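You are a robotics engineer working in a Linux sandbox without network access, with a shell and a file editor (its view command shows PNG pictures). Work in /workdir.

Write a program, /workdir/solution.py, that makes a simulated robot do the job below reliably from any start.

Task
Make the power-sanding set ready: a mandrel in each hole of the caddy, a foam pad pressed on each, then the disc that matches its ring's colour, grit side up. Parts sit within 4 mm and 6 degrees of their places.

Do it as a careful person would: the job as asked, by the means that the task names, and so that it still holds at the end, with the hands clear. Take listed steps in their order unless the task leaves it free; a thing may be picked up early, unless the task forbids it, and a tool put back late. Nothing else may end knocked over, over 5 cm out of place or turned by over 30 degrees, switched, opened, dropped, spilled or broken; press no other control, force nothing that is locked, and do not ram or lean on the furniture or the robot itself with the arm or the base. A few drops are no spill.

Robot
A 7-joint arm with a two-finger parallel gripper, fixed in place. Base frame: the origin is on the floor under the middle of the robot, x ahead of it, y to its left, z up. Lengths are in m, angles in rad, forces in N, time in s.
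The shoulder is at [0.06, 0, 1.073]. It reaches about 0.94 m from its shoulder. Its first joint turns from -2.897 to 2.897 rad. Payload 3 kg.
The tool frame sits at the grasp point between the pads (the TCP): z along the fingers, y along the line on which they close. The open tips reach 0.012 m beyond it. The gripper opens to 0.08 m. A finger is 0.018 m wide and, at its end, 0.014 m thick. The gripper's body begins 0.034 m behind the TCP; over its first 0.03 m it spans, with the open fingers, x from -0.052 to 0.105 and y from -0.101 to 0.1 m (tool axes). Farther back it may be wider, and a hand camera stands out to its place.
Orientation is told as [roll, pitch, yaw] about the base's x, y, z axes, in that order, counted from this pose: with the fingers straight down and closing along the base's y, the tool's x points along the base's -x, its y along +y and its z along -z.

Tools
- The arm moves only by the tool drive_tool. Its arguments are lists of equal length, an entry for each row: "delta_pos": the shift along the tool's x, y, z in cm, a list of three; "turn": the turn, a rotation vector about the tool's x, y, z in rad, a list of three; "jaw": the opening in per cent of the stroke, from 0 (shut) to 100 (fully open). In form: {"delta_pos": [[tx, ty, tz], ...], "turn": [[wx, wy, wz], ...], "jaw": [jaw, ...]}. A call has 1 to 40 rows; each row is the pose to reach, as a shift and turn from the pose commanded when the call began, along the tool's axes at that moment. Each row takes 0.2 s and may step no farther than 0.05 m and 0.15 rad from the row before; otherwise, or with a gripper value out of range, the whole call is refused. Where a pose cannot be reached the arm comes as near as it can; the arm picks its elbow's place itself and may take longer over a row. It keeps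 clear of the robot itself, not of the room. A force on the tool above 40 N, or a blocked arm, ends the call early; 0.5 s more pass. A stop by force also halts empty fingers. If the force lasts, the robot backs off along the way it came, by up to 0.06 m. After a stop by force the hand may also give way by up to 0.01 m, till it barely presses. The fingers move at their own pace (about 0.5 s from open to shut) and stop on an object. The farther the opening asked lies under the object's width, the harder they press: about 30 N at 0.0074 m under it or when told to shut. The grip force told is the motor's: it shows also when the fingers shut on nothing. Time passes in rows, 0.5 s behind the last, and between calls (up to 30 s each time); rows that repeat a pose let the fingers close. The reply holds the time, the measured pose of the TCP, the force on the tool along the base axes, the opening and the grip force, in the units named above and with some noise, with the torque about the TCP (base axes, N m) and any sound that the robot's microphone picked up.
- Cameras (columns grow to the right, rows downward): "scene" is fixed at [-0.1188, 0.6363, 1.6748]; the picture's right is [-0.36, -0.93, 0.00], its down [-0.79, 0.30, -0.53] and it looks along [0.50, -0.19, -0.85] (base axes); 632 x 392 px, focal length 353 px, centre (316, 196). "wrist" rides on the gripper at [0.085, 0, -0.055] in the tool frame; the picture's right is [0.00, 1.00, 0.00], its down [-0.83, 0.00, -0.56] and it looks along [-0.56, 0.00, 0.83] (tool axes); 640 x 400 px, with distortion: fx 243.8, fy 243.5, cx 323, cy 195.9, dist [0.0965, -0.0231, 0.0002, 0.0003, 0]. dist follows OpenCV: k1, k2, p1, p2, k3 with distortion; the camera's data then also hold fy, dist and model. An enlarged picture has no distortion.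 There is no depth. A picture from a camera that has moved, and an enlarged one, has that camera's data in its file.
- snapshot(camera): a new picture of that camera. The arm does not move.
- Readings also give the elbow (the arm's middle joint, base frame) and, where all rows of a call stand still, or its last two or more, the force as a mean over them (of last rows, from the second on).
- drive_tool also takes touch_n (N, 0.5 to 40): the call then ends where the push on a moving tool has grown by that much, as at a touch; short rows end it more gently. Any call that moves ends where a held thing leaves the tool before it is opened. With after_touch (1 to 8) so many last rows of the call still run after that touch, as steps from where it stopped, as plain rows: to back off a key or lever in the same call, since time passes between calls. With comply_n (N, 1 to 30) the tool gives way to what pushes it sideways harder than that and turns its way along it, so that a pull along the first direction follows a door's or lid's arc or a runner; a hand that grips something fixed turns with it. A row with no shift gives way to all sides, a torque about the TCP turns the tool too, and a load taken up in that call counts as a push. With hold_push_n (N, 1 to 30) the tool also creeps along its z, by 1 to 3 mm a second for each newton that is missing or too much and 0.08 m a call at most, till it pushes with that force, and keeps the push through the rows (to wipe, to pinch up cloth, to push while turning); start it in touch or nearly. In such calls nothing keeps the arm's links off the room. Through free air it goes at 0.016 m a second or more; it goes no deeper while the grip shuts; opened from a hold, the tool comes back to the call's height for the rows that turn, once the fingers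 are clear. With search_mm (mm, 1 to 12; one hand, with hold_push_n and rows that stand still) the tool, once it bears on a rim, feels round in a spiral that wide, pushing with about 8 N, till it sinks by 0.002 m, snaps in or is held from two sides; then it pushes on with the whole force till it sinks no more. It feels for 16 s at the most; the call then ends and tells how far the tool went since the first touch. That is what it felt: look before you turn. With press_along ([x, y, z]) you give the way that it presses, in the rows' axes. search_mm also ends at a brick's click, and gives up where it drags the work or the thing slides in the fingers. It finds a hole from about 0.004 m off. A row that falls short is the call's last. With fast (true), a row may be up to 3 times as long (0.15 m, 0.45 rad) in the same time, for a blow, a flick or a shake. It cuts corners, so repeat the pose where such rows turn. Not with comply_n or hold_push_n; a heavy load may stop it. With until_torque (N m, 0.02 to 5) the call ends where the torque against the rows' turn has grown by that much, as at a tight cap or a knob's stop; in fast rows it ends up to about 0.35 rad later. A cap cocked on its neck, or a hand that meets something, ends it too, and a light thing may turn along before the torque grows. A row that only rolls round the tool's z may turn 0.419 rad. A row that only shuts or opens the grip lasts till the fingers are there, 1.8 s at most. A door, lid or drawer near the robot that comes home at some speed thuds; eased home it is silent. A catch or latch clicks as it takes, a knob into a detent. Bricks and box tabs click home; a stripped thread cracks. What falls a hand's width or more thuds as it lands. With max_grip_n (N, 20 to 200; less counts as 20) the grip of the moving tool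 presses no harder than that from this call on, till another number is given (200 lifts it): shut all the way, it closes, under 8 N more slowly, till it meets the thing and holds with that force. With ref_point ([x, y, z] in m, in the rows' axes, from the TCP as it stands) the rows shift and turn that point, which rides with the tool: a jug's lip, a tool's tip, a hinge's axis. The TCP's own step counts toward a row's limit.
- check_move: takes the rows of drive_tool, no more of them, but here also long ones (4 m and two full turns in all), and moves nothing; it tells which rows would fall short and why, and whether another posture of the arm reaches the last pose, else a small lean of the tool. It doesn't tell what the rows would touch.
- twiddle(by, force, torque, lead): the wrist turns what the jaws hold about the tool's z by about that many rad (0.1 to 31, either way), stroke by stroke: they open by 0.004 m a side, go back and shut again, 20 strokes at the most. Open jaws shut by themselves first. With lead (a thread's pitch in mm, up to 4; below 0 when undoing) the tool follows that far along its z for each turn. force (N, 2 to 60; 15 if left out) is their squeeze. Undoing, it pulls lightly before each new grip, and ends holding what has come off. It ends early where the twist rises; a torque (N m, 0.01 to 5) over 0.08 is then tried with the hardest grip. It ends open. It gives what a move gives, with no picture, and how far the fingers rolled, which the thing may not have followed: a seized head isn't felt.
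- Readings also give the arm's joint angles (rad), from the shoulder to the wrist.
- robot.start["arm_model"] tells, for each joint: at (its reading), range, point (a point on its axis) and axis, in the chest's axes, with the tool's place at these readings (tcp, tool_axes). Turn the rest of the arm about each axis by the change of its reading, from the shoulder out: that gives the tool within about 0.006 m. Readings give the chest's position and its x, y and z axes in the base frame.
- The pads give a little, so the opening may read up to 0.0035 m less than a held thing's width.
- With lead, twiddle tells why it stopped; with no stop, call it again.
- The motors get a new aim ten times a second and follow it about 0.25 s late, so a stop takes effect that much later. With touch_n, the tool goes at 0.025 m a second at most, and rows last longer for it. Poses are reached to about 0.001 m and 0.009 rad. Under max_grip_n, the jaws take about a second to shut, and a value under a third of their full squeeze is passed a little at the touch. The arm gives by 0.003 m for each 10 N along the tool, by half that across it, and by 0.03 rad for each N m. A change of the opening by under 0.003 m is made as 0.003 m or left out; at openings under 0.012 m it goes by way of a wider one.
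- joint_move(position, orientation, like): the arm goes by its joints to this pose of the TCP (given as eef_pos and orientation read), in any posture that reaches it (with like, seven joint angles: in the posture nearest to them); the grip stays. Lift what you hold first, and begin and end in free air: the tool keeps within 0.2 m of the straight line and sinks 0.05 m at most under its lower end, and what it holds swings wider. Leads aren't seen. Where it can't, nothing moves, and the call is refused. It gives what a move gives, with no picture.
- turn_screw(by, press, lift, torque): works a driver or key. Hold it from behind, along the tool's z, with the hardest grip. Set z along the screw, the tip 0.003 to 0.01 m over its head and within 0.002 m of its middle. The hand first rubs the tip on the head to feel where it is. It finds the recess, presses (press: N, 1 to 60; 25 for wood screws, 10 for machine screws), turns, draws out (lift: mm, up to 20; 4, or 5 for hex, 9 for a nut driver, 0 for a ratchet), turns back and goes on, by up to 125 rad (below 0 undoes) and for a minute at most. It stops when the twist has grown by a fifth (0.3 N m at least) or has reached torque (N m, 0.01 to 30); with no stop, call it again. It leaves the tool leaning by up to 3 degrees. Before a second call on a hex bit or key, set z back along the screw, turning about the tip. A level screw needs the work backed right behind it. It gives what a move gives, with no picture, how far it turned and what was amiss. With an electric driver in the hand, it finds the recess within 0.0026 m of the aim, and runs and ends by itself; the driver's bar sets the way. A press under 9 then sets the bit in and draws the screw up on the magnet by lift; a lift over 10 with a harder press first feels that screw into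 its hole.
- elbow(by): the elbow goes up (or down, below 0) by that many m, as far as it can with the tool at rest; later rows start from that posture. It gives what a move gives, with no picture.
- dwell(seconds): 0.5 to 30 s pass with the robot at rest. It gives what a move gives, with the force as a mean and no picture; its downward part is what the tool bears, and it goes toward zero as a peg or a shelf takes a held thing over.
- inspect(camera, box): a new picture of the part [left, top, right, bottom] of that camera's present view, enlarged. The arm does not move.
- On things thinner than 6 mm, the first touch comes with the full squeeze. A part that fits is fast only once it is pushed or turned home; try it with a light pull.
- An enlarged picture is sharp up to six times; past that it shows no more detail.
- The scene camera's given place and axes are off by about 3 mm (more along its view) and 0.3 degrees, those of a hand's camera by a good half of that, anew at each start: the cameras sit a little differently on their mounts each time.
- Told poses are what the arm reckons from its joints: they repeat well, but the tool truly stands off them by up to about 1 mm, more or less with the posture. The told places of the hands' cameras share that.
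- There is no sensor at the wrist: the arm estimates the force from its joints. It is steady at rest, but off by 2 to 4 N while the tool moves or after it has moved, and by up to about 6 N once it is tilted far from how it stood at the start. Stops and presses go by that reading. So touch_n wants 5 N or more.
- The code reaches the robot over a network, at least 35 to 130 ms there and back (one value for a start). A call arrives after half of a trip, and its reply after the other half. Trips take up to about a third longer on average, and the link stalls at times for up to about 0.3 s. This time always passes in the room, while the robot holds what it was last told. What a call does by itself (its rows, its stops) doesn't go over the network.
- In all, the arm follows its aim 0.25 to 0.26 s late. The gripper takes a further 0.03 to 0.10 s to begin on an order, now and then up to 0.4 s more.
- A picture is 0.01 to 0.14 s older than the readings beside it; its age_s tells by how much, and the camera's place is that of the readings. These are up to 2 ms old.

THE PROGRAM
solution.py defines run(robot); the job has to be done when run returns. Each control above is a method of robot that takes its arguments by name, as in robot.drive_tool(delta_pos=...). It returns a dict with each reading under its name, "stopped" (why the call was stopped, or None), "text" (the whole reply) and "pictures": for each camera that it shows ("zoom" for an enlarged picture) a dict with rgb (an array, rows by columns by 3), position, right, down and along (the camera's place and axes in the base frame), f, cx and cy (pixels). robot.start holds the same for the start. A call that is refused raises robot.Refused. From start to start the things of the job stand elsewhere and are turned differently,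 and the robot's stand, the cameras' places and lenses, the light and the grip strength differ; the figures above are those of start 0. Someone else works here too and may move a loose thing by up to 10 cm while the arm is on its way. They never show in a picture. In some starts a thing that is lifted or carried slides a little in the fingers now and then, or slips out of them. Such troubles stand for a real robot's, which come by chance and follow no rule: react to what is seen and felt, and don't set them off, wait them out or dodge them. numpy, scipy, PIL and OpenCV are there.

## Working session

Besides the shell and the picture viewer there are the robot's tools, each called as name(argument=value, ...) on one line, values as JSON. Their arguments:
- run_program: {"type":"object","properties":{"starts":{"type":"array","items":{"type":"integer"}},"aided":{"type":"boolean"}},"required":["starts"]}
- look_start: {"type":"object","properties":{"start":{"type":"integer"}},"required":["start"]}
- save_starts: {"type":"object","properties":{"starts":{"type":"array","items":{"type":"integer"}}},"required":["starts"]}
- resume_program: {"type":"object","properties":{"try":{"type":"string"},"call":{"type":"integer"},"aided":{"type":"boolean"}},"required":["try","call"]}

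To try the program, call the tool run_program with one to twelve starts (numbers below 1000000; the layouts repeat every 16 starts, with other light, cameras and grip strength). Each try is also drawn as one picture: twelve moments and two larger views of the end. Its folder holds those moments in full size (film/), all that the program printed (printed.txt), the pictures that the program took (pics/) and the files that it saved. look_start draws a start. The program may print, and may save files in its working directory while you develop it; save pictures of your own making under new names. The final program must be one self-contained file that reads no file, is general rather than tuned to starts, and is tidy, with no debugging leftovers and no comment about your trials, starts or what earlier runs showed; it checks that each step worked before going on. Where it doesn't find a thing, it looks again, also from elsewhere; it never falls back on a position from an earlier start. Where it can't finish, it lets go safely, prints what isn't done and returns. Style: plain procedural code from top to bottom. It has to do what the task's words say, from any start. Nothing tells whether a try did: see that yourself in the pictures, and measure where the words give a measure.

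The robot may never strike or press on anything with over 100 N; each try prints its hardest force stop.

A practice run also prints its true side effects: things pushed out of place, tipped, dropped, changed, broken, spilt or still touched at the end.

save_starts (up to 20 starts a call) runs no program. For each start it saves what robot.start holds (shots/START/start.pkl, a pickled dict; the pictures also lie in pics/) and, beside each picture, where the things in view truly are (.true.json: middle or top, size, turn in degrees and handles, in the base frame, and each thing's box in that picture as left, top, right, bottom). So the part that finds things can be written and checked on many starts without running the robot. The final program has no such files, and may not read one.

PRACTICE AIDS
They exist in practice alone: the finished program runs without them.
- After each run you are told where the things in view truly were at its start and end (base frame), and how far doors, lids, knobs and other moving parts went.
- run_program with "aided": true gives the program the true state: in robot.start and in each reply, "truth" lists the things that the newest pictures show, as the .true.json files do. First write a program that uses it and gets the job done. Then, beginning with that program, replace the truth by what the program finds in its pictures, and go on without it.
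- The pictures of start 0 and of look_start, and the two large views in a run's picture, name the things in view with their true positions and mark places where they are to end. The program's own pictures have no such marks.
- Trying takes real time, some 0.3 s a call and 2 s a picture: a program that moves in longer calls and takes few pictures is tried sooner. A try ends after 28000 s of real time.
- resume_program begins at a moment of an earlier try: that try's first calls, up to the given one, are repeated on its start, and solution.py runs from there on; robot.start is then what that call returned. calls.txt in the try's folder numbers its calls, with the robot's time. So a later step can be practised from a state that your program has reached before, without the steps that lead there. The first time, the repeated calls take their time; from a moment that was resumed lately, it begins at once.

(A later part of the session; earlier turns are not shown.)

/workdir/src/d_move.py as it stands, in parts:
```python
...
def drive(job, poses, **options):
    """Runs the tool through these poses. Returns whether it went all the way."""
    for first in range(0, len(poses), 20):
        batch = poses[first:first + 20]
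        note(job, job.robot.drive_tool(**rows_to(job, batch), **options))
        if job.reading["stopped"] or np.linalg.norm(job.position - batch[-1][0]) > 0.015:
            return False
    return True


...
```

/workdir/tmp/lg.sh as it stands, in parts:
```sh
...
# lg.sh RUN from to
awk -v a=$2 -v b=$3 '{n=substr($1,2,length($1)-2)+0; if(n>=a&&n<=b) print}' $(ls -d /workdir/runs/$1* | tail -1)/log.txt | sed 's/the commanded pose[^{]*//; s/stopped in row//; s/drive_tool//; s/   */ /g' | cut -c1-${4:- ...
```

run_program(starts=[4,120,113,207], aided=true)

```text
start 4: the program ran to its end; ended at 2938 s after 2069 calls; force stops 3, the hardest at 40 N; side effects: sm pad3 on the floor; sm mandrel4 on the floor; picture: runs/027_start4/film.png
truly, at the start (base frame, m): mandrel caddy middle [0.479, 0.303, 0.758], turned 140.0 degrees; sanding mandrel middle [0.315, 0.728, 0.763], turned -10.0 degrees; foam pad middle [0.569, 0.103, 0.754], turned 38.0 degrees; abrasive disc middle [0.826, 0.249, 0.76], turned -45.0 degrees; sanding mandrel middle [0.387, 0.509, 0.772], turned 156.0 degrees; foam pad middle [0.665, 0.088, 0.755], turned -45.0 degrees; abrasive disc middle [0.714, 0.253, 0.76], turned -45.0 degrees; sanding mandrel middle [0.257, 0.649, 0.763], turned -58.0 degrees; foam pad middle [0.724, -0.066, 0.746], turned 150.0 degrees; abrasive disc middle [0.884, 0.191, 0.76], turned -45.0 degrees; sanding mandrel middle [0.175, 0.488, 0.763], turned -70.0 degrees; foam pad middle [0.684, -0.001, 0.755], turned -51.0 degrees; abrasive disc middle [0.83, 0.137, 0.76], turned -45.0 degrees; sanding mandrel middle [0.398, 0.669, 0.772], turned -44.0 degrees; foam pad middle [0.718, 0.141, 0.755], turned -45.0 degrees; abrasive disc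 middle [0.772, 0.195, 0.76], turned -45.0 degrees
truly, at the end (base frame, m): mandrel caddy middle [0.479, 0.302, 0.758], turned 140.0 degrees; sanding mandrel middle [0.081, 0.748, 0.754], turned 24.0 degrees; foam pad middle [0.564, 0.281, 0.805], turned 66.0 degrees; abrasive disc middle [0.56, 0.497, 0.742], turned -149.0 degrees; sanding mandrel middle [0.564, 0.28, 0.776], turned 131.0 degrees; foam pad middle [0.503, 0.324, 0.805], turned -77.0 degrees; abrasive disc middle [0.445, 0.259, 0.814], turned 91.0 degrees; sanding mandrel middle [0.444, 0.261, 0.776], turned 145.0 degrees; foam pad middle [0.443, 0.384, 0.805], turned -163.0 degrees; abrasive disc middle [0.884, 0.191, 0.76], turned -45.0 degrees; sanding mandrel middle [0.443, 0.383, 0.776], turned -103.0 degrees; foam pad middle [0.221, 0.215, 0.006], turned -24.0 degrees; abrasive disc middle [0.565, 0.28, 0.813], turned -40.0 degrees; foam pad middle [0.445, 0.261, 0.805], turned -26.0 degrees; abrasive disc middle [0.18, 0.66, 0.742], turned 72.0 degrees; sanding mandrel middle [0.504, 0.331, 0.776], turned -165.0 degrees
Not done: the red ring lacks its mandrel, pad, disc.
Not done: the green ring lacks its mandrel, pad, disc.
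Not done: the purple ring lacks its mandrel, pad, disc.

start 120: the program ran to its end; ended at 1290 s after 835 calls; force stops 0; side effects: none; picture: runs/027_start120/film.png
truly, at the start (base frame, m): mandrel caddy middle [0.546, 0.291, 0.758], turned -126.0 degrees; sanding mandrel middle [0.272, 0.401, 0.772], turned 2.0 degrees; foam pad middle [0.553, 0.075, 0.755], turned 133.0 degrees; abrasive disc middle [0.82, 0.185, 0.76], turned -45.0 degrees; sanding mandrel middle [0.124, 0.474, 0.763], turned -140.0 degrees; foam pad middle [0.63, 0.018, 0.755], turned -92.0 degrees; abrasive disc middle [0.709, 0.189, 0.76], turned -45.0 degrees; sanding mandrel middle [0.225, 0.551, 0.763], turned 73.0 degrees; foam pad middle [0.732, -0.088, 0.753], turned -48.0 degrees; abrasive disc middle [0.878, 0.126, 0.76], turned -45.0 degrees; sanding mandrel middle [0.367, 0.348, 0.757], turned -150.0 degrees; foam pad middle [0.655, 0.136, 0.755], turned -45.0 degrees; abrasive disc middle [0.824, 0.073, 0.76], turned -45.0 degrees; sanding mandrel middle [0.347, 0.664, 0.763], turned 136.0 degrees; foam pad middle [0.713, 0.077, 0.755], turned -45.0 degrees; abrasive disc middle [0.766, 0.131, 0.76], turned -45.0 degrees
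truly, at the end (base frame, m): mandrel caddy middle [0.546, 0.291, 0.758], turned -126.0 degrees; sanding mandrel middle [0.637, 0.324, 0.776], turned 2.0 degrees; foam pad middle [0.637, 0.325, 0.805], turned 151.0 degrees; abrasive disc middle [0.74, 0.241, 0.765], turned -62.0 degrees; sanding mandrel middle [0.543, 0.195, 0.776], turned 167.0 degrees; foam pad middle [0.627, 0.172, 0.755], turned 174.0 degrees; abrasive disc middle [0.59, 0.26, 0.814], turned -38.0 degrees; sanding mandrel middle [0.59, 0.259, 0.776], turned 25.0 degrees; foam pad middle [0.587, 0.138, 0.753], turned -65.0 degrees; abrasive disc middle [0.878, 0.126, 0.76], turned -45.0 degrees; sanding mandrel middle [0.468, 0.249, 0.776], turned 178.0 degrees; foam pad middle [0.515, 0.315, 0.805], turned -56.0 degrees; abrasive disc middle [0.562, 0.38, 0.814], turned -22.0 degrees; sanding mandrel middle [0.515, 0.314, 0.776], turned 105.0 degrees; foam pad middle [0.562, 0.38, 0.805], turned -19.0 degrees; abrasive disc middle [0.557, 0.297, 0.779], turned 167.0 degrees
Not done: the white ring lacks its pad, disc.
Not done: the purple ring lacks its disc.
Not done: the green ring lacks its pad, disc.
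Not done: the red ring lacks its disc.

start 113: the program ran to its end; ended at 1057 s after 811 calls; force stops 0; side effects: none; picture: runs/027_start113/film.png
truly, at the start (base frame, m): mandrel caddy middle [0.43, 0.32, 0.758], turned -45.0 degrees; sanding mandrel middle [0.285, 0.556, 0.772], turned -155.0 degrees; foam pad middle [0.549, 0.171, 0.755], turned 5.0 degrees; abrasive disc middle [0.72, 0.214, 0.76], turned -45.0 degrees; sanding mandrel middle [0.182, 0.418, 0.772], turned -165.0 degrees; foam pad middle [0.52, 0.018, 0.755], turned -169.0 degrees; abrasive disc middle [0.608, 0.218, 0.76], turned -45.0 degrees; sanding mandrel middle [0.103, 0.603, 0.763], turned -69.0 degrees; foam pad middle [0.624, -0.1, 0.746], turned -41.0 degrees; abrasive disc middle [0.778, 0.156, 0.76], turned -45.0 degrees; sanding mandrel middle [0.327, 0.484, 0.772], turned -59.0 degrees; foam pad middle [0.419, 0.13, 0.746], turned -59.0 degrees; abrasive disc middle [0.724, 0.102, 0.76], turned -45.0 degrees; sanding mandrel middle [0.184, 0.647, 0.763], turned -152.0 degrees; foam pad middle [0.612, 0.106, 0.755], turned -45.0 degrees; abrasive disc middle [0.666, 0.16, 0.76], turned -45.0 degrees
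truly, at the end (base frame, m): mandrel caddy middle [0.43, 0.32, 0.758], turned -45.0 degrees; sanding mandrel middle [0.412, 0.414, 0.776], turned -179.0 degrees; foam pad middle [0.41, 0.416, 0.805], turned 39.0 degrees; abrasive disc middle [0.72, 0.213, 0.76], turned -45.0 degrees; sanding mandrel middle [0.525, 0.301, 0.776], turned 150.0 degrees; foam pad middle [0.52, 0.018, 0.755], turned -169.0 degrees; abrasive disc middle [0.608, 0.218, 0.76], turned -45.0 degrees; sanding mandrel middle [0.46, 0.236, 0.776], turned -122.0 degrees; foam pad middle [0.626, -0.096, 0.746], turned -50.0 degrees; abrasive disc middle [0.778, 0.156, 0.76], turned -45.0 degrees; sanding mandrel middle [0.346, 0.349, 0.776], turned -77.0 degrees; foam pad middle [0.469, 0.358, 0.805], turned -14.0 degrees; abrasive disc middle [0.724, 0.102, 0.76], turned -45.0 degrees; sanding mandrel middle [0.468, 0.358, 0.776], turned 156.0 degrees; foam pad middle [0.46, 0.238, 0.805], turned 1.0 degrees; abrasive disc middle [0.666, 0.16, 0.76], turned -45.0 degrees
Not done: the white ring lacks its disc.
Not done: the purple ring lacks its pad, disc.
Not done: the blue ring lacks its pad, disc.
Not done: the green ring lacks its disc.
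Not done: the yellow ring lacks its disc.
Not done: the red ring lacks its disc.

start 207: the program ran to its end; ended at 2789 s after 1986 calls; force stops 4, the hardest at 40 N; side effects: sm mandrel1 on the floor; picture: runs/027_start207/film.png
truly, at the start (base frame, m): mandrel caddy middle [0.625, -0.059, 0.758], turned -177.0 degrees; sanding mandrel middle [0.541, 0.36, 0.763], turned -111.0 degrees; foam pad middle [0.471, -0.251, 0.753], turned -47.0 degrees; abrasive disc middle [0.76, -0.358, 0.76], turned -90.0 degrees; sanding mandrel middle [0.48, 0.197, 0.763], turned 95.0 degrees; foam pad middle [0.532, -0.358, 0.755], turned -90.0 degrees; abrasive disc middle [0.684, -0.276, 0.76], turned -90.0 degrees; sanding mandrel middle [0.66, 0.227, 0.772], turned -93.0 degrees; foam pad middle [0.465, -0.483, 0.752], turned 111.0 degrees; abrasive disc middle [0.76, -0.44, 0.76], turned -90.0 degrees; sanding mandrel middle [0.611, 0.097, 0.772], turned 102.0 degrees; foam pad middle [0.608, -0.276, 0.755], turned -90.0 degrees; abrasive disc middle [0.684, -0.44, 0.76], turned -90.0 degrees; sanding mandrel middle [0.719, 0.341, 0.763], turned -173.0 degrees; foam pad middle [0.608, -0.358, 0.755], turned -90.0 degrees; abrasive disc middle [0.684, -0.358, 0.76], turned -90.0 degrees
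truly, at the end (base frame, m): mandrel caddy middle [0.625, -0.059, 0.758], turned -177.0 degrees; sanding mandrel middle [0.543, -0.025, 0.776], turned -133.0 degrees; foam pad middle [0.708, -0.109, 0.805], turned -23.0 degrees; abrasive disc middle [0.675, -0.096, 0.799], turned -38.0 degrees; foam pad middle [0.582, 0.341, 0.746], turned 103.0 degrees; abrasive disc middle [0.63, -0.112, 0.814], turned -82.0 degrees; sanding mandrel middle [0.471, -0.095, 0.785], turned 86.0 degrees; foam pad middle [0.468, -0.113, 0.746], turned 136.0 degrees; abrasive disc middle [0.548, -0.117, 0.814], turned -37.0 degrees; sanding mandrel middle [0.707, -0.11, 0.776], turned 87.0 degrees; foam pad middle [0.628, -0.113, 0.805], turned -69.0 degrees; abrasive disc middle [0.687, -0.443, 0.76], turned -89.0 degrees; sanding mandrel middle [0.548, -0.117, 0.776], turned 86.0 degrees; foam pad middle [0.548, -0.116, 0.805], turned -64.0 degrees; abrasive disc middle [0.683, 0.366, 0.742], turned 158.0 degrees; sanding mandrel middle [0.628, -0.114, 0.776], turned -44.0 degrees
Not done: the purple ring lacks its mandrel, pad, disc.
Not done: the blue ring lacks its mandrel, pad, disc.
Not done: the yellow ring lacks its pad, disc.
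Not done: the red ring lacks its disc.
```

```bash
cd /workdir/tmp && for s in 113 120; do echo "== $s"; grep -h "INJECTED\|left the tool\|FAILED\|False\|None$\|set_aside\|survey\|look_round\|40 N\|Error" ../runs/027_start$s/log.txt | grep -v "measure_held\|travel FAILED\|seat FAILED" | sed 's/the commanded pose[^{]*//; s/stopped in row//; s/drive_tool//; s/   */ /g; s/ERR.*truetilt/tt/' | cut -c1-120 | head -42; done
```

```text
== 113
[27] survey loose [7, 6, 6] stacks [0, 0, 0, 0, 0, 0] trays 5
[30] remeasure False black 1 views share 0.50 at [130.4, 358.3, 787.1] tilt 110.1 
[43] STOP INJECTED DROP of black [0.3257, 0.484, 0.8128] None
[53] look_round loose [6, 6, 6]
[126] STOP 5: the held thing left the tool; {} [0.3383, 0.6531, 0.8429] 0.0324
[137] look_round loose [4, 7, 6]
[260] remeasure False orange 1 views share 0.04 at [378.1, 537.7, 824.4] tilt 127.9 
[263] remeasure False orange 1 views share 0.09 at [348.5, 506.6, 824.8] tilt 125.8 
[276] STOP INJECTED DROP of orange [0.6237, -0.0986, 0.7951] None
[288] look_round loose [0, 6, 6]
[408] STOP 4: the held thing left the tool; {} [0.6117, 0.1058, 0.7623] 0.0343
[411] STOP INJECTED DROP of orange [0.4847, 0.2143, 0.8872] None
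[420] look_round loose [1, 3, 6]
[443] STOP INJECTED DROP of orange [0.3248, 0.3303, 0.8825] None
[445] set_aside at [325.1, 328.9, 889.1]
[449] look_round loose [1, 2, 6]
[452] remeasure False orange 1 views share -0.70 at [519.5, 18.1, 759.6] tilt 0.3 tt 0
[455] remeasure False orange 1 views share -0.70 at [624.6, -95.9, 750.4] tilt 0.4 tt 0
[465] survey loose [1, 4, 5] stacks [1, 1, 1, 2, 2, 2] trays 5
[477] STOP 4: the held thing left the tool; {} [0.3463, 0.3097, 0.8011] 0.0347
[503] STOP INJECTED DROP of orange [0.2552, 0.3958, 0.8581] None
[504] STOP INJECTED DROP of orange [0.2542, 0.3964, 0.858] None
[507] STOP INJECTED DROP of orange [0.241, 0.4067, 0.8579] None
[513] STOP INJECTED DROP of orange [0.2162, 0.4254, 0.8573] None
[515] STOP INJECTED DROP of orange [0.201, 0.4379, 0.8565] None
[518] STOP INJECTED DROP of orange [0.1829, 0.4546, 0.8577] None
[520] set_aside at [183.1, 452.6, 865.0]
[523] look_round loose [1, 3, 5]
[526] remeasure False orange 1 views share -0.70 at [478.0, 423.1, 765.7] tilt 25.9 
[529] remeasure False orange 1 views share 0.13 at [420.3, 479.2, 771.2] tilt 22.2 
[532] remeasure False orange 1 views share -0.70 at [464.7, 346.3, 811.2] tilt 12.4 tt 0
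[535] look_round loose [1, 0, 5]
[545] survey loose [0, 1, 0] stacks [1, 1, 1, 2, 2, 2] trays 5
[553] reach_for False share 0.86 q [0.8, 0.4, 0.5, 2.1, 2.8, -0.6, -3.7]
[569] STOP 3: the held thing left the tool; {} [0.1913, 0.4489, 0.7887] 0.0398
[595] look_round loose [0, 0, 0]
[605] survey loose [0, 1, 2] stacks [2, 1, 1, 2, 2, 2] trays 5
[613] reach_for False share 0.99 q [0.0, 0.5, 0.6, 2.0, 2.7, -0.6, -3.6]
[621] reach_for False share 0.92 q [0.1, 0.6, 0.4, 1.8, 2.8, -0.6, -3.6]
[629] reach_for False share 0.98 q [0.1, 0.6, 0.5, 1.8, 2.8, -0.6, -3.7]
[637] reach_for False share 0.95 q [0.1, 0.6, 0.5, 1.8, 2.7, -0.6, -3.7]
[645] reach_for False share 0.91 q [0.1, 0.7, 0.6, 1.7, 2.5, -0.6, -3.6]
== 120
[27] survey loose [7, 6, 6] stacks [0, 0, 0, 0, 0, 0] trays 6
[30] remeasure False black 1 views share 0.23 at [316.0, 395.6, 826.0] tilt 102.2 
[222] remeasure False orange 1 views share 0.25 at [355.8, 302.6, 818.6] tilt 25.1 
[237] STOP INJECTED DROP of orange [0.7339, -0.0897, 0.8598] None
[246] look_round loose [0, 6, 6]
[258] STOP 4: the held thing left the tool; {} [0.6546, 0.1326, 0.7641] 0.0386
[266] remeasure False orange 2 views share 0.39 at [655.8, 256.6, 802.6] tilt 62.9 
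[266] reach_for False share 0.39 q [0.8, 0.4, -0.3, 2.0, -0.4, 0.5, -1.6]
[278] STOP 4: the held thing left the tool; {} [0.5499, 0.073, 0.7648] 0.0402
[287] STOP INJECTED DROP of orange [0.6273, 0.3118, 0.8726] None
[297] look_round loose [1, 6, 6]
[387] STOP INJECTED DROP of orange [0.5959, 0.2141, 0.8892] None
[396] look_round loose [1, 3, 7]
[408] STOP 4: the held thing left the tool; {} [0.7722, -0.0262, 0.7637] 0.0398
[485] STOP INJECTED DROP of orange [0.5785, 0.1526, 0.8895] thud
[494] look_round loose [2, 1, 7]
[497] plan_grasp pad orange at [585.5, 139.5, 758.9] tilt 17.5 -> None
[497] reach_for False share 0.93 q [0.4, 0.3, -0.1, 2.3, 0.1, 0.6, -2.7]
[500] plan_grasp pad orange at [585.8, 139.7, 759.1] tilt 17.6 -> None
[500] reach_for False share 0.91 q [0.4, 0.3, -0.1, 2.3, 0.1, 0.6, -2.7]
[503] plan_grasp pad orange at [585.7, 139.4, 759.0] tilt 17.6 -> None
[503] reach_for False share 0.93 q [0.4, 0.3, -0.1, 2.3, 0.1, 0.6, -2.7]
[506] plan_grasp pad orange at [585.7, 139.5, 759.3] tilt 17.5 -> None
[506] reach_for False share 0.93 q [0.4, 0.3, -0.1, 2.3, 0.1, 0.6, -2.7]
[517] survey loose [1, 1, 7] stacks [1, 2, 2, 1, 2, 2] trays 6
[523] look_round loose [1, 1, 7]
[534] survey loose [0, 1, 7] stacks [1, 2, 2, 1, 2, 2] trays 6
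[540] look_round loose [0, 1, 7]
[596] STOP INJECTED DROP of purple [0.5144, 0.315, 0.9021] None
[606] look_round loose [0, 1, 6]
[619] STOP INJECTED DROP of red [0.8201, 0.1843, 0.8271] None
[631] look_round loose [0, 2, 6]
[685] STOP INJECTED DROP of red [0.729, 0.2544, 0.8722] None
[695] look_round loose [0, 3, 4]
[698] plan_grasp disc red at [740.8, 240.8, 767.7] tilt 0.9 -> None
[698] reach_for False share 0.89 q [0.3, 0.7, 0.1, 1.5, -0.0, 0.9, -2.6]
[701] plan_grasp disc red at [740.5, 240.9, 767.9] tilt 0.9 -> None
[701] reach_for False share 0.89 q [0.3, 0.7, 0.1, 1.5, -0.0, 0.9, -2.6]
[704] plan_grasp disc red at [740.4, 240.9, 767.8] tilt 0.9 -> None
[704] reach_for False share 0.89 q [0.3, 0.7, 0.1, 1.5, -0.1, 0.9, -2.6]
[707] plan_grasp disc red at [740.6, 240.7, 768.0] tilt 0.9 -> None
[707] reach_for False share 0.89 q [0.3, 0.7, 0.1, 1.5, -0.0, 0.9, -2.6]
```

```bash
cd /workdir && cat build.sh && wc -l src/*.py && ls . tmp
```

```text
#!/bin/sh
# ./build.sh dev -> with logging appendix;  ./build.sh -> final program
cd /workdir
if [ "$1" = dev ]; then cat src/[a-y]_*.py src/z_dev.py $2 > solution.py; else cat src/[a-y]_*.py > solution.py; fi
python3 -m py_compile solution.py && rm -rf __pycache__ && wc -l solution.py
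   62 src/a_head.py
  376 src/b_see.py
  193 src/c_find.py
  260 src/d_move.py
  550 src/e_job.py
  113 src/z_dev.py
 1554 total
.:
build.sh
pics
runs
shots
solution.py
src
start0
tmp

tmp:
a.png
acc.py
base.py
bond.py
col.py
drop.py
ed.py
geo.py
lg.sh
lib.py
m0.png
m1.png
mo.py
mont.py
pc.py
prof.py
src_old
sum.sh
t1.py
t10.py
t11.py
t12.py
t2.py
t3.py
t4.py
t5.py
t6.py
t7.py
t8.py
t9.py
```

```bash
cd /workdir && cat src/a_head.py src/b_see.py
```

```text
"""Makes the power-sanding set ready: six mandrels, then six foam pads, then six discs.

Every part is found in the pictures, measured by fitting its rims to the edges in a close look,
measured again in the hand, and checked once more where it was put.
"""
from functools import lru_cache
from types import SimpleNamespace as Record

import cv2
import numpy as np
from scipy.optimize import linear_sum_assignment
from scipy.spatial.transform import Rotation

UP = np.array([0.0, 0.0, 1.0])

# The parts, in the order in which they go on: the radius and the depth under the top face of each circular edge.
PROFILE = {
    "mandrel": [(0.025, 0.0), (0.025, 0.0014), (0.025, 0.0096), (0.0094, 0.016), (0.0081, 0.023), (0.003, 0.023), (0.003, 0.0465)],
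    "pad": [(0.025, 0.0), (0.025, 0.011), (0.0246, 0.012)],
    "disc": [(0.026, 0.0), (0.026, 0.0038), (0.026, 0.005)],
}
KINDS = list(PROFILE)
THICKNESS = {"mandrel": 0.0096, "pad": 0.012, "disc": 0.005}
RISE = {"mandrel": 0.023, "pad": 0.012, "disc": 0.005}
SHANK = 0.024
HUES = {"red": 3, "yellow": 46, "green": 135, "blue": 215, "purple": 275}
COLOURS = [*HUES, "white"]
KIND_OF = {"black": "mandrel", "orange": "pad", **{colour: "disc" for colour in COLOURS}}
REST_HEIGHT = {"mandrel": 0.047, "pad": 0.012, "disc": 0.02}

# The caddy, about the middle of its six holes, and the things around it.
HOLES = np.array([[x, y, 0.0] for y in (0.046, -0.046) for x in (-0.08, 0.0, 0.08)])
RING_RADIUS = 0.034
CADDY_HALF = (0.125, 0.103)
CADDY_HEIGHT = 0.036
TRAY_HEIGHT = 0.009
RACK_HEIGHT = 0.033
CARD_WIDTH, CARD_HEIGHT, CARD_LEAN = 0.42, 0.275, 0.14
WOOD_HUE, MAT_HUE = 34, 130
CELL, SEARCH_STEP = 0.003, 0.002

# Overviews: the direction from the caddy's, the distance from the shoulder and the hand's lean.
STATIONS = [((0.0, 0.6, -0.3), (0.55, 0.6, -0.22), (0.5, 0.54, -0.55), (-0.5, 0.54, -0.55), (-0.55, 0.6, -0.22)),
            ((0.0, 0.54, -0.55), (0.35, 0.7, -0.1), (0.85, 0.58, -0.4), (-0.35, 0.7, -0.1), (-0.85, 0.58, -0.4))]

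# The robot.
SHOULDER = np.array([0.06, 0.0, 1.073])
DOWN = np.diag([-1.0, 1.0, -1.0])
REACH = (0.28, 0.716)
WRIST_MIDDLE, WRIST_RANGE = 0.87, 2.5
STROKE = 0.08
FINGER_END, FINGER_HALF = 0.012, 0.009

# How the parts are handled: jaw openings, leans of the hand, and the push that makes a part fast.
OPEN, RELEASE = 0.068, 0.058
GRIP = {"mandrel": 0.032, "pad": 0.039, "disc": 0.046}
GRIP_DEPTH = {"mandrel": 0.003, "pad": 0.006, "disc": 0.0065}
LEANS = np.radians([0, -10, 10, -18, 18, -26, 26, -33, 33, -39, 39, -45, 45, -52])
STEEP_LEANS = np.radians([54, -60, 63, -70, 72, -80, 81, 90])
PRESS = 15


# ---------------------------------------------------------------- geometry

def unit(v):
    return v / np.linalg.norm(v, axis=-1, keepdims=True)


def turn(rotvec):
    return Rotation.from_rotvec(rotvec).as_matrix()


def heading(angle):
    return np.array([np.cos(angle), np.sin(angle), 0.0])


def azimuth(point):
    """The direction in which a point lies from the shoulder."""
    return np.arctan2(point[1] - SHOULDER[1], point[0] - SHOULDER[0])


def angle_between(a, b):
    return float(np.arccos(np.clip(a @ b, -1, 1)))


def swing(axis):
    """The rotation vector of the shortest turn that takes the vertical to this axis."""
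    side = np.cross(UP, axis)
    size = np.linalg.norm(side)
    return angle_between(UP, axis) * (side / size if size > 1e-9 else heading(0))


def spokes(axis, count):
    """Unit vectors evenly around an axis."""
    angles = (np.arange(count) + 0.5) * 2 * np.pi / count
    return np.stack([np.cos(angles), np.sin(angles), 0 * angles], 1) @ turn(swing(axis)).T


AROUND = spokes(UP, 72)


def box_corners(low, high):
    return np.array([[x, y, z] for x in (low[0], high[0]) for y in (low[1], high[1]) for z in (low[2], high[2])])


def part_at(kind, middle, axis):
    """A part, given by the middle of its wide end and by its axis, which points out of its top face."""
    return Record(kind=kind, top=middle + THICKNESS[kind] / 2 * axis, axis=axis)


def middle_of(part):
    return part.top - THICKNESS[part.kind] / 2 * part.axis


def part_points(part):
    """Points on the edges of a part."""
    return np.vstack([part.top - depth * part.axis + radius * spokes(part.axis, 16) for radius, depth in PROFILE[part.kind]])


# ---------------------------------------------------------------- pictures

def camera_axes(picture):
    return np.array([picture["right"], picture["down"], picture["along"]], float)


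def make_view(picture, gain=1.0, mount=np.zeros(6)):
    """A picture with its colours balanced and its camera's place corrected."""
    axes = camera_axes(picture)
    rgb = cv2.GaussianBlur(picture["rgb"].astype(np.float32), (0, 0), 0.9) * np.float32(gain) / 255
    mix = np.float32([[1 / 3, 1 / 3, 1 / 3], [1.3, -1.3, 0], [0.6, 0.6, -1.2]])
    return Record(eye=np.array(picture["position"]) + mount[:3] @ axes, axes=turn(mount[3:]) @ axes,
                  focal=np.array([picture["f"], picture.get("fy", picture["f"])]),
                  centre=np.array([picture["cx"], picture["cy"]]) - 0.5,
                  dist=picture.get("dist", np.zeros(5)), rgb=rgb, tones=rgb @ mix.T,
                  clear=np.ones(rgb.shape[:2], np.uint8))


def project(view, points):
    """Pixel positions of points; those behind the camera land far outside the picture."""
    local = (points - view.eye) @ view.axes.T
    flat = local[..., :2] / np.maximum(local[..., 2:], 0.005)
    r2 = np.minimum((flat ** 2).sum(-1, keepdims=True), 3.0)
    k1, k2, _, _, k3 = view.dist
    return view.centre + view.focal * flat * (1 + r2 * (k1 + r2 * (k2 + r2 * k3)))


def sample(image, pixels):
    """The image's values at a 2-d array of pixel positions, zero outside it."""
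    return cv2.remap(image, np.float32(pixels), None, cv2.INTER_LINEAR)


def is_clear(view, pixels):
    height, width = view.clear.shape
    inside = ((pixels > 2) & (pixels < [width - 3, height - 3])).all(-1)
    return inside & (sample(view.clear, pixels.reshape(-1, *pixels.shape[-2:])).reshape(inside.shape) > 0)


def hide(view, points):
    """Marks the outline of these points as showing nothing of interest."""
    pixels = np.clip(project(view, points), -5000, 5000)
    cv2.fillConvexPoly(view.clear, cv2.convexHull(np.int32(pixels.round())), 0)


def level_grid(centre, half, step):
    """A square of points on the level plane through centre, indexed by [y, x]."""
    span = np.arange(-half, half + step / 2, step)
    x, y = np.meshgrid(span, span)
    return np.stack([x, y, 0 * x], -1) + centre


def from_above(view, grid):
    """The picture laid on a level grid: its colours and where it shows anything."""
    pixels = project(view, grid)
    return sample(view.rgb, pixels), is_clear(view, pixels)


def at_height(view, point, height):
    """Where the line of sight to a point meets a level plane."""
    return view.eye + (point - view.eye) * (height - view.eye[2]) / (point[2] - view.eye[2])


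def disk(radius):
    return cv2.getStructuringElement(cv2.MORPH_ELLIPSE, (2 * int(radius) + 1,) * 2)


def tidy(mask, operation, radius):
    return cv2.morphologyEx(np.uint8(mask), operation, disk(radius)) > 0


def hue_gap(hue, other):
    return np.abs((hue - other + 180) % 360 - 180)


def has_colour(rgb, colour):
    """Which pixels may show a part of this colour, in light or in shade."""
    hue, saturation, value = cv2.split(cv2.cvtColor(np.float32(rgb), cv2.COLOR_RGB2HSV))
    if colour == "black":
        return (value < 0.15) | ((saturation < 0.24) & (value < 0.42))
    if colour == "white":
        return (saturation < 0.24) & (value > 0.28)
    return (hue_gap(hue, HUES.get(colour, WOOD_HUE)) < 25) & (saturation > (0.42 if colour == "orange" else 0.24))


def median_colour(view, points):
    """Hue, saturation and value that the picture shows at these points."""
    pixels = project(view, points)[None]
    rgb = np.median(sample(view.rgb, pixels)[0], axis=0)
    return cv2.cvtColor(np.float32([[rgb]]), cv2.COLOR_RGB2HSV)[0, 0]


# ---------------------------------------------------------------- fitting models to edges

def nearest_edges(view, pixels, normals, reach):
    """For each pixel, the distance along its normal to the best edge within reach, and its contrast."""
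    steps = np.arange(-int(reach) - 3, int(reach) + 4)
    across = normals[:, ::-1] * [1, -1]
    lines = pixels[:, None] + steps[None, :, None] * normals[:, None]
    profile = sum(sample(view.tones, lines + side * across[:, None]) for side in (-1.5, 0, 1.5)) / 3
    slope = np.linalg.norm(profile[:, 2:] - profile[:, :-2], axis=2)
    before, here, after = slope[:, :-2], slope[:, 1:-1], slope[:, 2:]
    contrast = here / (profile[:, 2:-2, 0] + 0.08) * ((here >= before) & (here > after))
    contrast *= is_clear(view, lines[:, 2:-2])
    steps = steps[2:-2]
    best = np.argmax(contrast / (contrast + 0.2) * np.exp(-0.7 * (steps / reach) ** 2), axis=1)
    rows = np.arange(len(best))
    bend = np.minimum(before - 2 * here + after, -1e-9)[rows, best]
    return steps[best] + np.clip(0.5 * (before - after)[rows, best] / bend, -1, 1), contrast[rows, best]


def fit_edges(views, model, start, spread, reaches):
    """Moves a model's parameters until its edges lie on those of the pictures.

    model(parameters, view) gives points on its edges, their directions and their weights (0 if hidden).
    spread is how far each parameter is expected from start; reaches are the search widths in metres.
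    Returns the parameters and the share of the edges that was found.
    """
    values, spread = np.array(start, float), np.array(spread, float)
    share = 0.0
    for reach in reaches:
        slopes, gaps, trust, scales, found, total = [], [], [], [], 0.0, 0.0
        for view in views:
            points, directions, weights = model(values, view)
            pixels = project(view, points)
            use = (weights > 0) & is_clear(view, pixels[None])[0]
            if use.sum() < 8:
                continue
            pixels = pixels[use]
            normals = unit(project(view, (points + 1e-4 * directions)[use]) - pixels)[:, ::-1] * [1, -1]
            size = view.focal[0] / max(np.median((points[use] - view.eye) @ view.axes[2]), 0.02)
            width = max(reach * size, 2.0)
            gap, contrast = nearest_edges(view, pixels, normals, width)
            shifted = [project(view, model(values + step, view)[0][use]) for step in np.diag(spread * 1e-3)]
            slopes.append(np.stack([((s - pixels) * normals).sum(1) * 1e3 for s in shifted], 1))
            sure = np.clip((contrast - 0.02) / 0.04, 0, 1)
            gaps.append(gap)
            trust.append(weights[use] * sure)
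            scales.append(np.full(len(gap), 0.2 + width / 5))
            found += (weights[use] * sure * np.clip(2 - np.abs(gap) / max(0.8, 0.0002 * size), 0, 1)).sum()
            total += weights[use].sum()
        if not slopes:
            return values, 0.0
        slopes, gaps, trust, scales = map(np.concatenate, (slopes, gaps, trust, scales))
        share = found / max(total, 30)
        step = np.zeros(len(values))
        for looseness in (3, 1.5, 1, 1):
            weights = trust / (1 + ((gaps - slopes @ step) / (scales * looseness)) ** 2) ** 2 / (2 * scales) ** 2
            step = np.linalg.solve(slopes.T @ (weights[:, None] * slopes) + np.eye(len(values)),
                                   slopes.T @ (weights * gaps) - (values - start) / spread)
        values = values + step * spread
    return values, share


@lru_cache
def flanks(kind):
    """Radius and depth of points along the steep stretches of a part's profile, two millimetres apart."""
    profile = np.array(PROFILE[kind])
    return np.vstack([np.linspace(upper, lower, int((lower - upper)[1] / 0.002) + 2)[1:-1]
                      for upper, lower in zip(profile, profile[1:]) if (lower - upper)[1] > abs(lower - upper)[0]])


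def part_edges(kind, eye):
    """An upright part's edges about its middle, as seen from eye: its outline counts most."""
    half = THICKNESS[kind] / 2
    profile = np.array([(0.0, 0.0), *PROFILE[kind], (0.0, PROFILE[kind][-1][1])])
    radius, depth = profile[1:-1].T[..., None]
    circles = radius[..., None] * AROUND + (half - depth)[..., None] * UP
    outward, upward = ((eye - circles) * AROUND).sum(2), (eye - circles)[..., 2]
    out, down = np.diff(profile, axis=0).T[..., None]
    facing = np.int32(down[:-1] * outward + out[:-1] * upward > 0) + (down[1:] * outward + out[1:] * upward > 0)
    facing[(facing == 1) & (out[:-1] * down[1:] < down[:-1] * out[1:])] = 0

    toward = eye * [1, 1, 0] + 1e-9
    width, level = flanks(kind).T[..., None]
    cosine = np.minimum(width / np.linalg.norm(toward), 0.99)
    sine = np.sqrt(1 - cosine ** 2)
    lines = [width * (cosine * unit(toward) + sign * sine * np.cross(UP, unit(toward))) + (half - level) * UP for sign in (-1, 1)]

    points = np.vstack([*circles, *lines])
    directions = np.vstack([*[np.cross(UP, AROUND)] * len(circles), [UP] * 2 * len(width)])
    weights = np.append(np.choose(facing, [0.0, 1.0, 0.3]) * radius / radius[0], [sine * (1 - unit(eye)[2] ** 2)] * 2)
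    under = -half - points[:, 2]
    crossing = points + (eye - points) * (under / np.maximum(eye[2] - points[:, 2], 1e-6))[:, None]
    weights[(under > 0.001) & (np.linalg.norm(crossing[:, :2], axis=1) < radius[0] + 0.001)] = 0
    return points, directions, weights


def fit_part(views, part, reach=0.006, spread=(0.01, 0.01, 0.01, 0.1, 0.1), across=heading(0), width=None):
    """Fits a part's pose to the pictures.

    spread is how far it may be shifted along, and tilted about, its own axes, of which y lies along across.
    width is what a soft part is squeezed to, roughly along across.
    """
    ahead = unit(np.cross(across, part.axis) + 1e-6)
    frame = np.column_stack([ahead, np.cross(part.axis, ahead), part.axis])

    def pose(values):
        return middle_of(part) + frame @ values[:3], frame @ turn([*values[3:5], 0])

    def model(values, view):
        middle, shape = pose(values)
        if width:
            line = heading(np.pi / 2 + values[6])
            shape = shape @ (np.eye(3) + np.outer(line, line) * (values[5] / PROFILE[part.kind][0][0] / 2 - 1))
        points, directions, weights = part_edges(part.kind, np.linalg.solve(shape, view.eye - middle))
        return middle + points @ shape.T, directions @ shape.T, weights

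    start, spread = ([0] * 5 + [width, 0], [*spread, 0.0001, 0.1]) if width else ([0] * 5, spread)
    values, share = fit_edges(views, model, start, spread, [*np.geomspace(reach, 0.0005, 6), 0.0004, 0.0004])
    middle, axes = pose(values)
    return Record(**vars(part_at(part.kind, middle, axes[:, 2])), share=share)


def hole_places(pose):
    """The holes of a caddy whose pose is x, y, z and yaw."""
    return HOLES @ turn(pose[3] * UP).T + pose[:3]


def ring_edges(middles):
    points = np.vstack([middle + RING_RADIUS * AROUND for middle in middles])
    return points, np.tile(np.cross(UP, AROUND), (len(middles), 1)), np.ones(len(points))


def fit_caddy(views, pose, reach=0.012, height_spread=0.02):
    return fit_edges(views, lambda values, view: ring_edges(hole_places(values)), pose,
                     [0.02, 0.02, height_spread, 0.1], np.geomspace(reach, 0.0006, 8))


def fit_mount(views, pose):
    """Finds the caddy's pose together with how the hand's camera sits on its mount."""
    def model(values, view):
        points, directions, weights = ring_edges(hole_places(values))
        local = ((points - view.eye) @ view.axes.T - values[4:7]) @ turn(values[7:]).T
        return view.eye + local @ view.axes, directions, weights

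    values, share = fit_edges(views, model, [*pose, *np.zeros(6)], [0.02] * 3 + [0.1] + [0.002] * 3 + [0.003] * 3,
                              np.geomspace(0.008, 0.0005, 9))
    return values[:4], values[4:], share


def edge_field(view, grid):
    """How the edges run at the points of a grid: their doubled angle, as two images."""
    tones = sample(view.tones, project(view, grid))
    gx, gy = cv2.Sobel(tones, -1, 1, 0) / 8, cv2.Sobel(tones, -1, 0, 1) / 8
    power = (gx ** 2 + gy ** 2).sum(2) + (0.04 * (tones[..., 0] + 0.1)) ** 2
    return np.dstack([(gx ** 2 - gy ** 2).sum(2), 2 * (gx * gy).sum(2)]) / power[..., None]


@lru_cache
def templates(kind):
    """Axes all round, and for each the edge field of a part that is seen from straight above."""
    count, half, eye = 300, 22, 0.25 * UP
    levels = 1 - (2 * np.arange(count if kind == "mandrel" else count // 2 + 8) + 1) / count
    axes = [np.sqrt(1 - z ** 2) * heading(2.4 * index) + z * UP for index, z in enumerate(levels)]
    fields = []
    for axis in axes:
        frame = turn(swing(axis))
        points, directions, weights = part_edges(kind, eye @ frame)
        points, (dx, dy, _) = points @ frame.T, frame @ directions.T
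        column, row = np.int32(points[:, :2] * eye[2] / (eye[2] - points[:, 2:]) / SEARCH_STEP + half + 0.5).clip(0, 2 * half).T
        length = np.hypot(dx, dy) + 1e-9
        field = np.zeros((2 * half + 1, 2 * half + 1, 2), np.float32)
        np.add.at(field, (row, column), np.stack([dy ** 2 - dx ** 2, -2 * dx * dy], 1) * (weights / length)[:, None])
        fields.append(cv2.GaussianBlur(field, (0, 0), 0.6) / (weights @ length + 40))
    return np.array(axes), np.array(fields)


def search_part(view, colour, point, heights):
    """The likeliest poses, in any posture, of a part that shows near a point and lies between two heights."""
    kind = KIND_OF[colour]
    axes, fields = templates(kind)
    frame = turn(swing(unit(view.eye - point)))
    size, slack = fields.shape[1], 12
    offsets = level_grid(np.zeros(3), (size // 2 + slack) * SEARCH_STEP, SEARCH_STEP) @ frame.T
    far, near = (np.linalg.norm(at_height(view, point, min(height, view.eye[2] - 0.03)) - view.eye) for height in heights)
    guesses = []
    for distance in np.geomspace(near, far, int(np.log(far / near) / 0.08) + 2):
        grid = view.eye - distance * frame[:, 2] + offsets
        field = edge_field(view, grid) * is_clear(view, project(view, grid))[..., None]
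        windows = np.lib.stride_tricks.sliding_window_view(field, fields.shape[1:])
        scores = windows.reshape(-1, fields[0].size) @ fields.reshape(len(axes), -1).T
        inner = np.s_[size // 2:-(size // 2), size // 2:-(size // 2)]
        coloured = cv2.blur(np.float32(has_colour(from_above(view, grid)[0], colour)), (5, 5))
        scores *= np.clip(2 * coloured[inner], 0, 1).reshape(-1, 1)
        middles = grid[inner].reshape(-1, 3)
        guesses += [(scores[:, k].max(), middles[scores[:, k].argmax()], frame @ axes[k]) for k in np.argsort(-scores.max(0))[:12]]
    chosen = []
    for _, middle, axis in sorted(guesses, key=lambda guess: -guess[0]):
        if all(angle_between(axis, other.axis) > 0.25 or np.linalg.norm(middle - middle_of(other)) > 0.025 for other in chosen):
            chosen.append(part_at(kind, middle, axis))
    return chosen[:7]


def search_caddy(view, centre, half, heights):
    """Looks for the pattern of six rings on level planes. Returns the best pose and its share of edges."""
    step = 0.003
    offsets = level_grid(np.zeros(3), RING_RADIUS + 3 * step, step)
    ring = np.exp(-0.5 * ((np.linalg.norm(offsets, axis=2) - RING_RADIUS) / (0.7 * step)) ** 2)
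    double = 2 * np.arctan2(offsets[..., 1], offsets[..., 0])
    yaws = np.radians(np.arange(0, 180, 2))
    patterns = np.array([hole_places(np.array([0, 0, 0, yaw])) for yaw in yaws])
    guesses = []
    for height in heights:
        grid = level_grid(np.array([*centre[:2], height]), half, step)
        field = edge_field(view, grid)
        response = (cv2.filter2D(field[..., 0], -1, ring * np.cos(double))
                    + cv2.filter2D(field[..., 1], -1, ring * np.sin(double))) / np.float32(ring.sum())
        near = cv2.dilate(response, disk(1))
        peaks = np.flatnonzero(response == cv2.dilate(response, disk(8)))
        peaks = grid.reshape(-1, 3)[peaks[np.argsort(-response.flat[peaks])[:8]]]
        middles = (peaks[:, None, None] - patterns[None]).reshape(-1, 3)
        turns = np.broadcast_to(np.arange(len(yaws))[None, :, None], (len(peaks), len(yaws), 6)).ravel()
        scores = sample(near, (middles[:, None] + patterns[turns] - grid[0, 0])[..., :2] / step).mean(1)
        best = np.argmax(scores)
        guesses.append((scores[best], [*middles[best], yaws[turns[best]]]))
    fits = [fit_caddy([view], pose, 0.008) for _, pose in sorted(guesses, reverse=True)[:3]]
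    return max(fits, key=lambda fit: fit[1])
```

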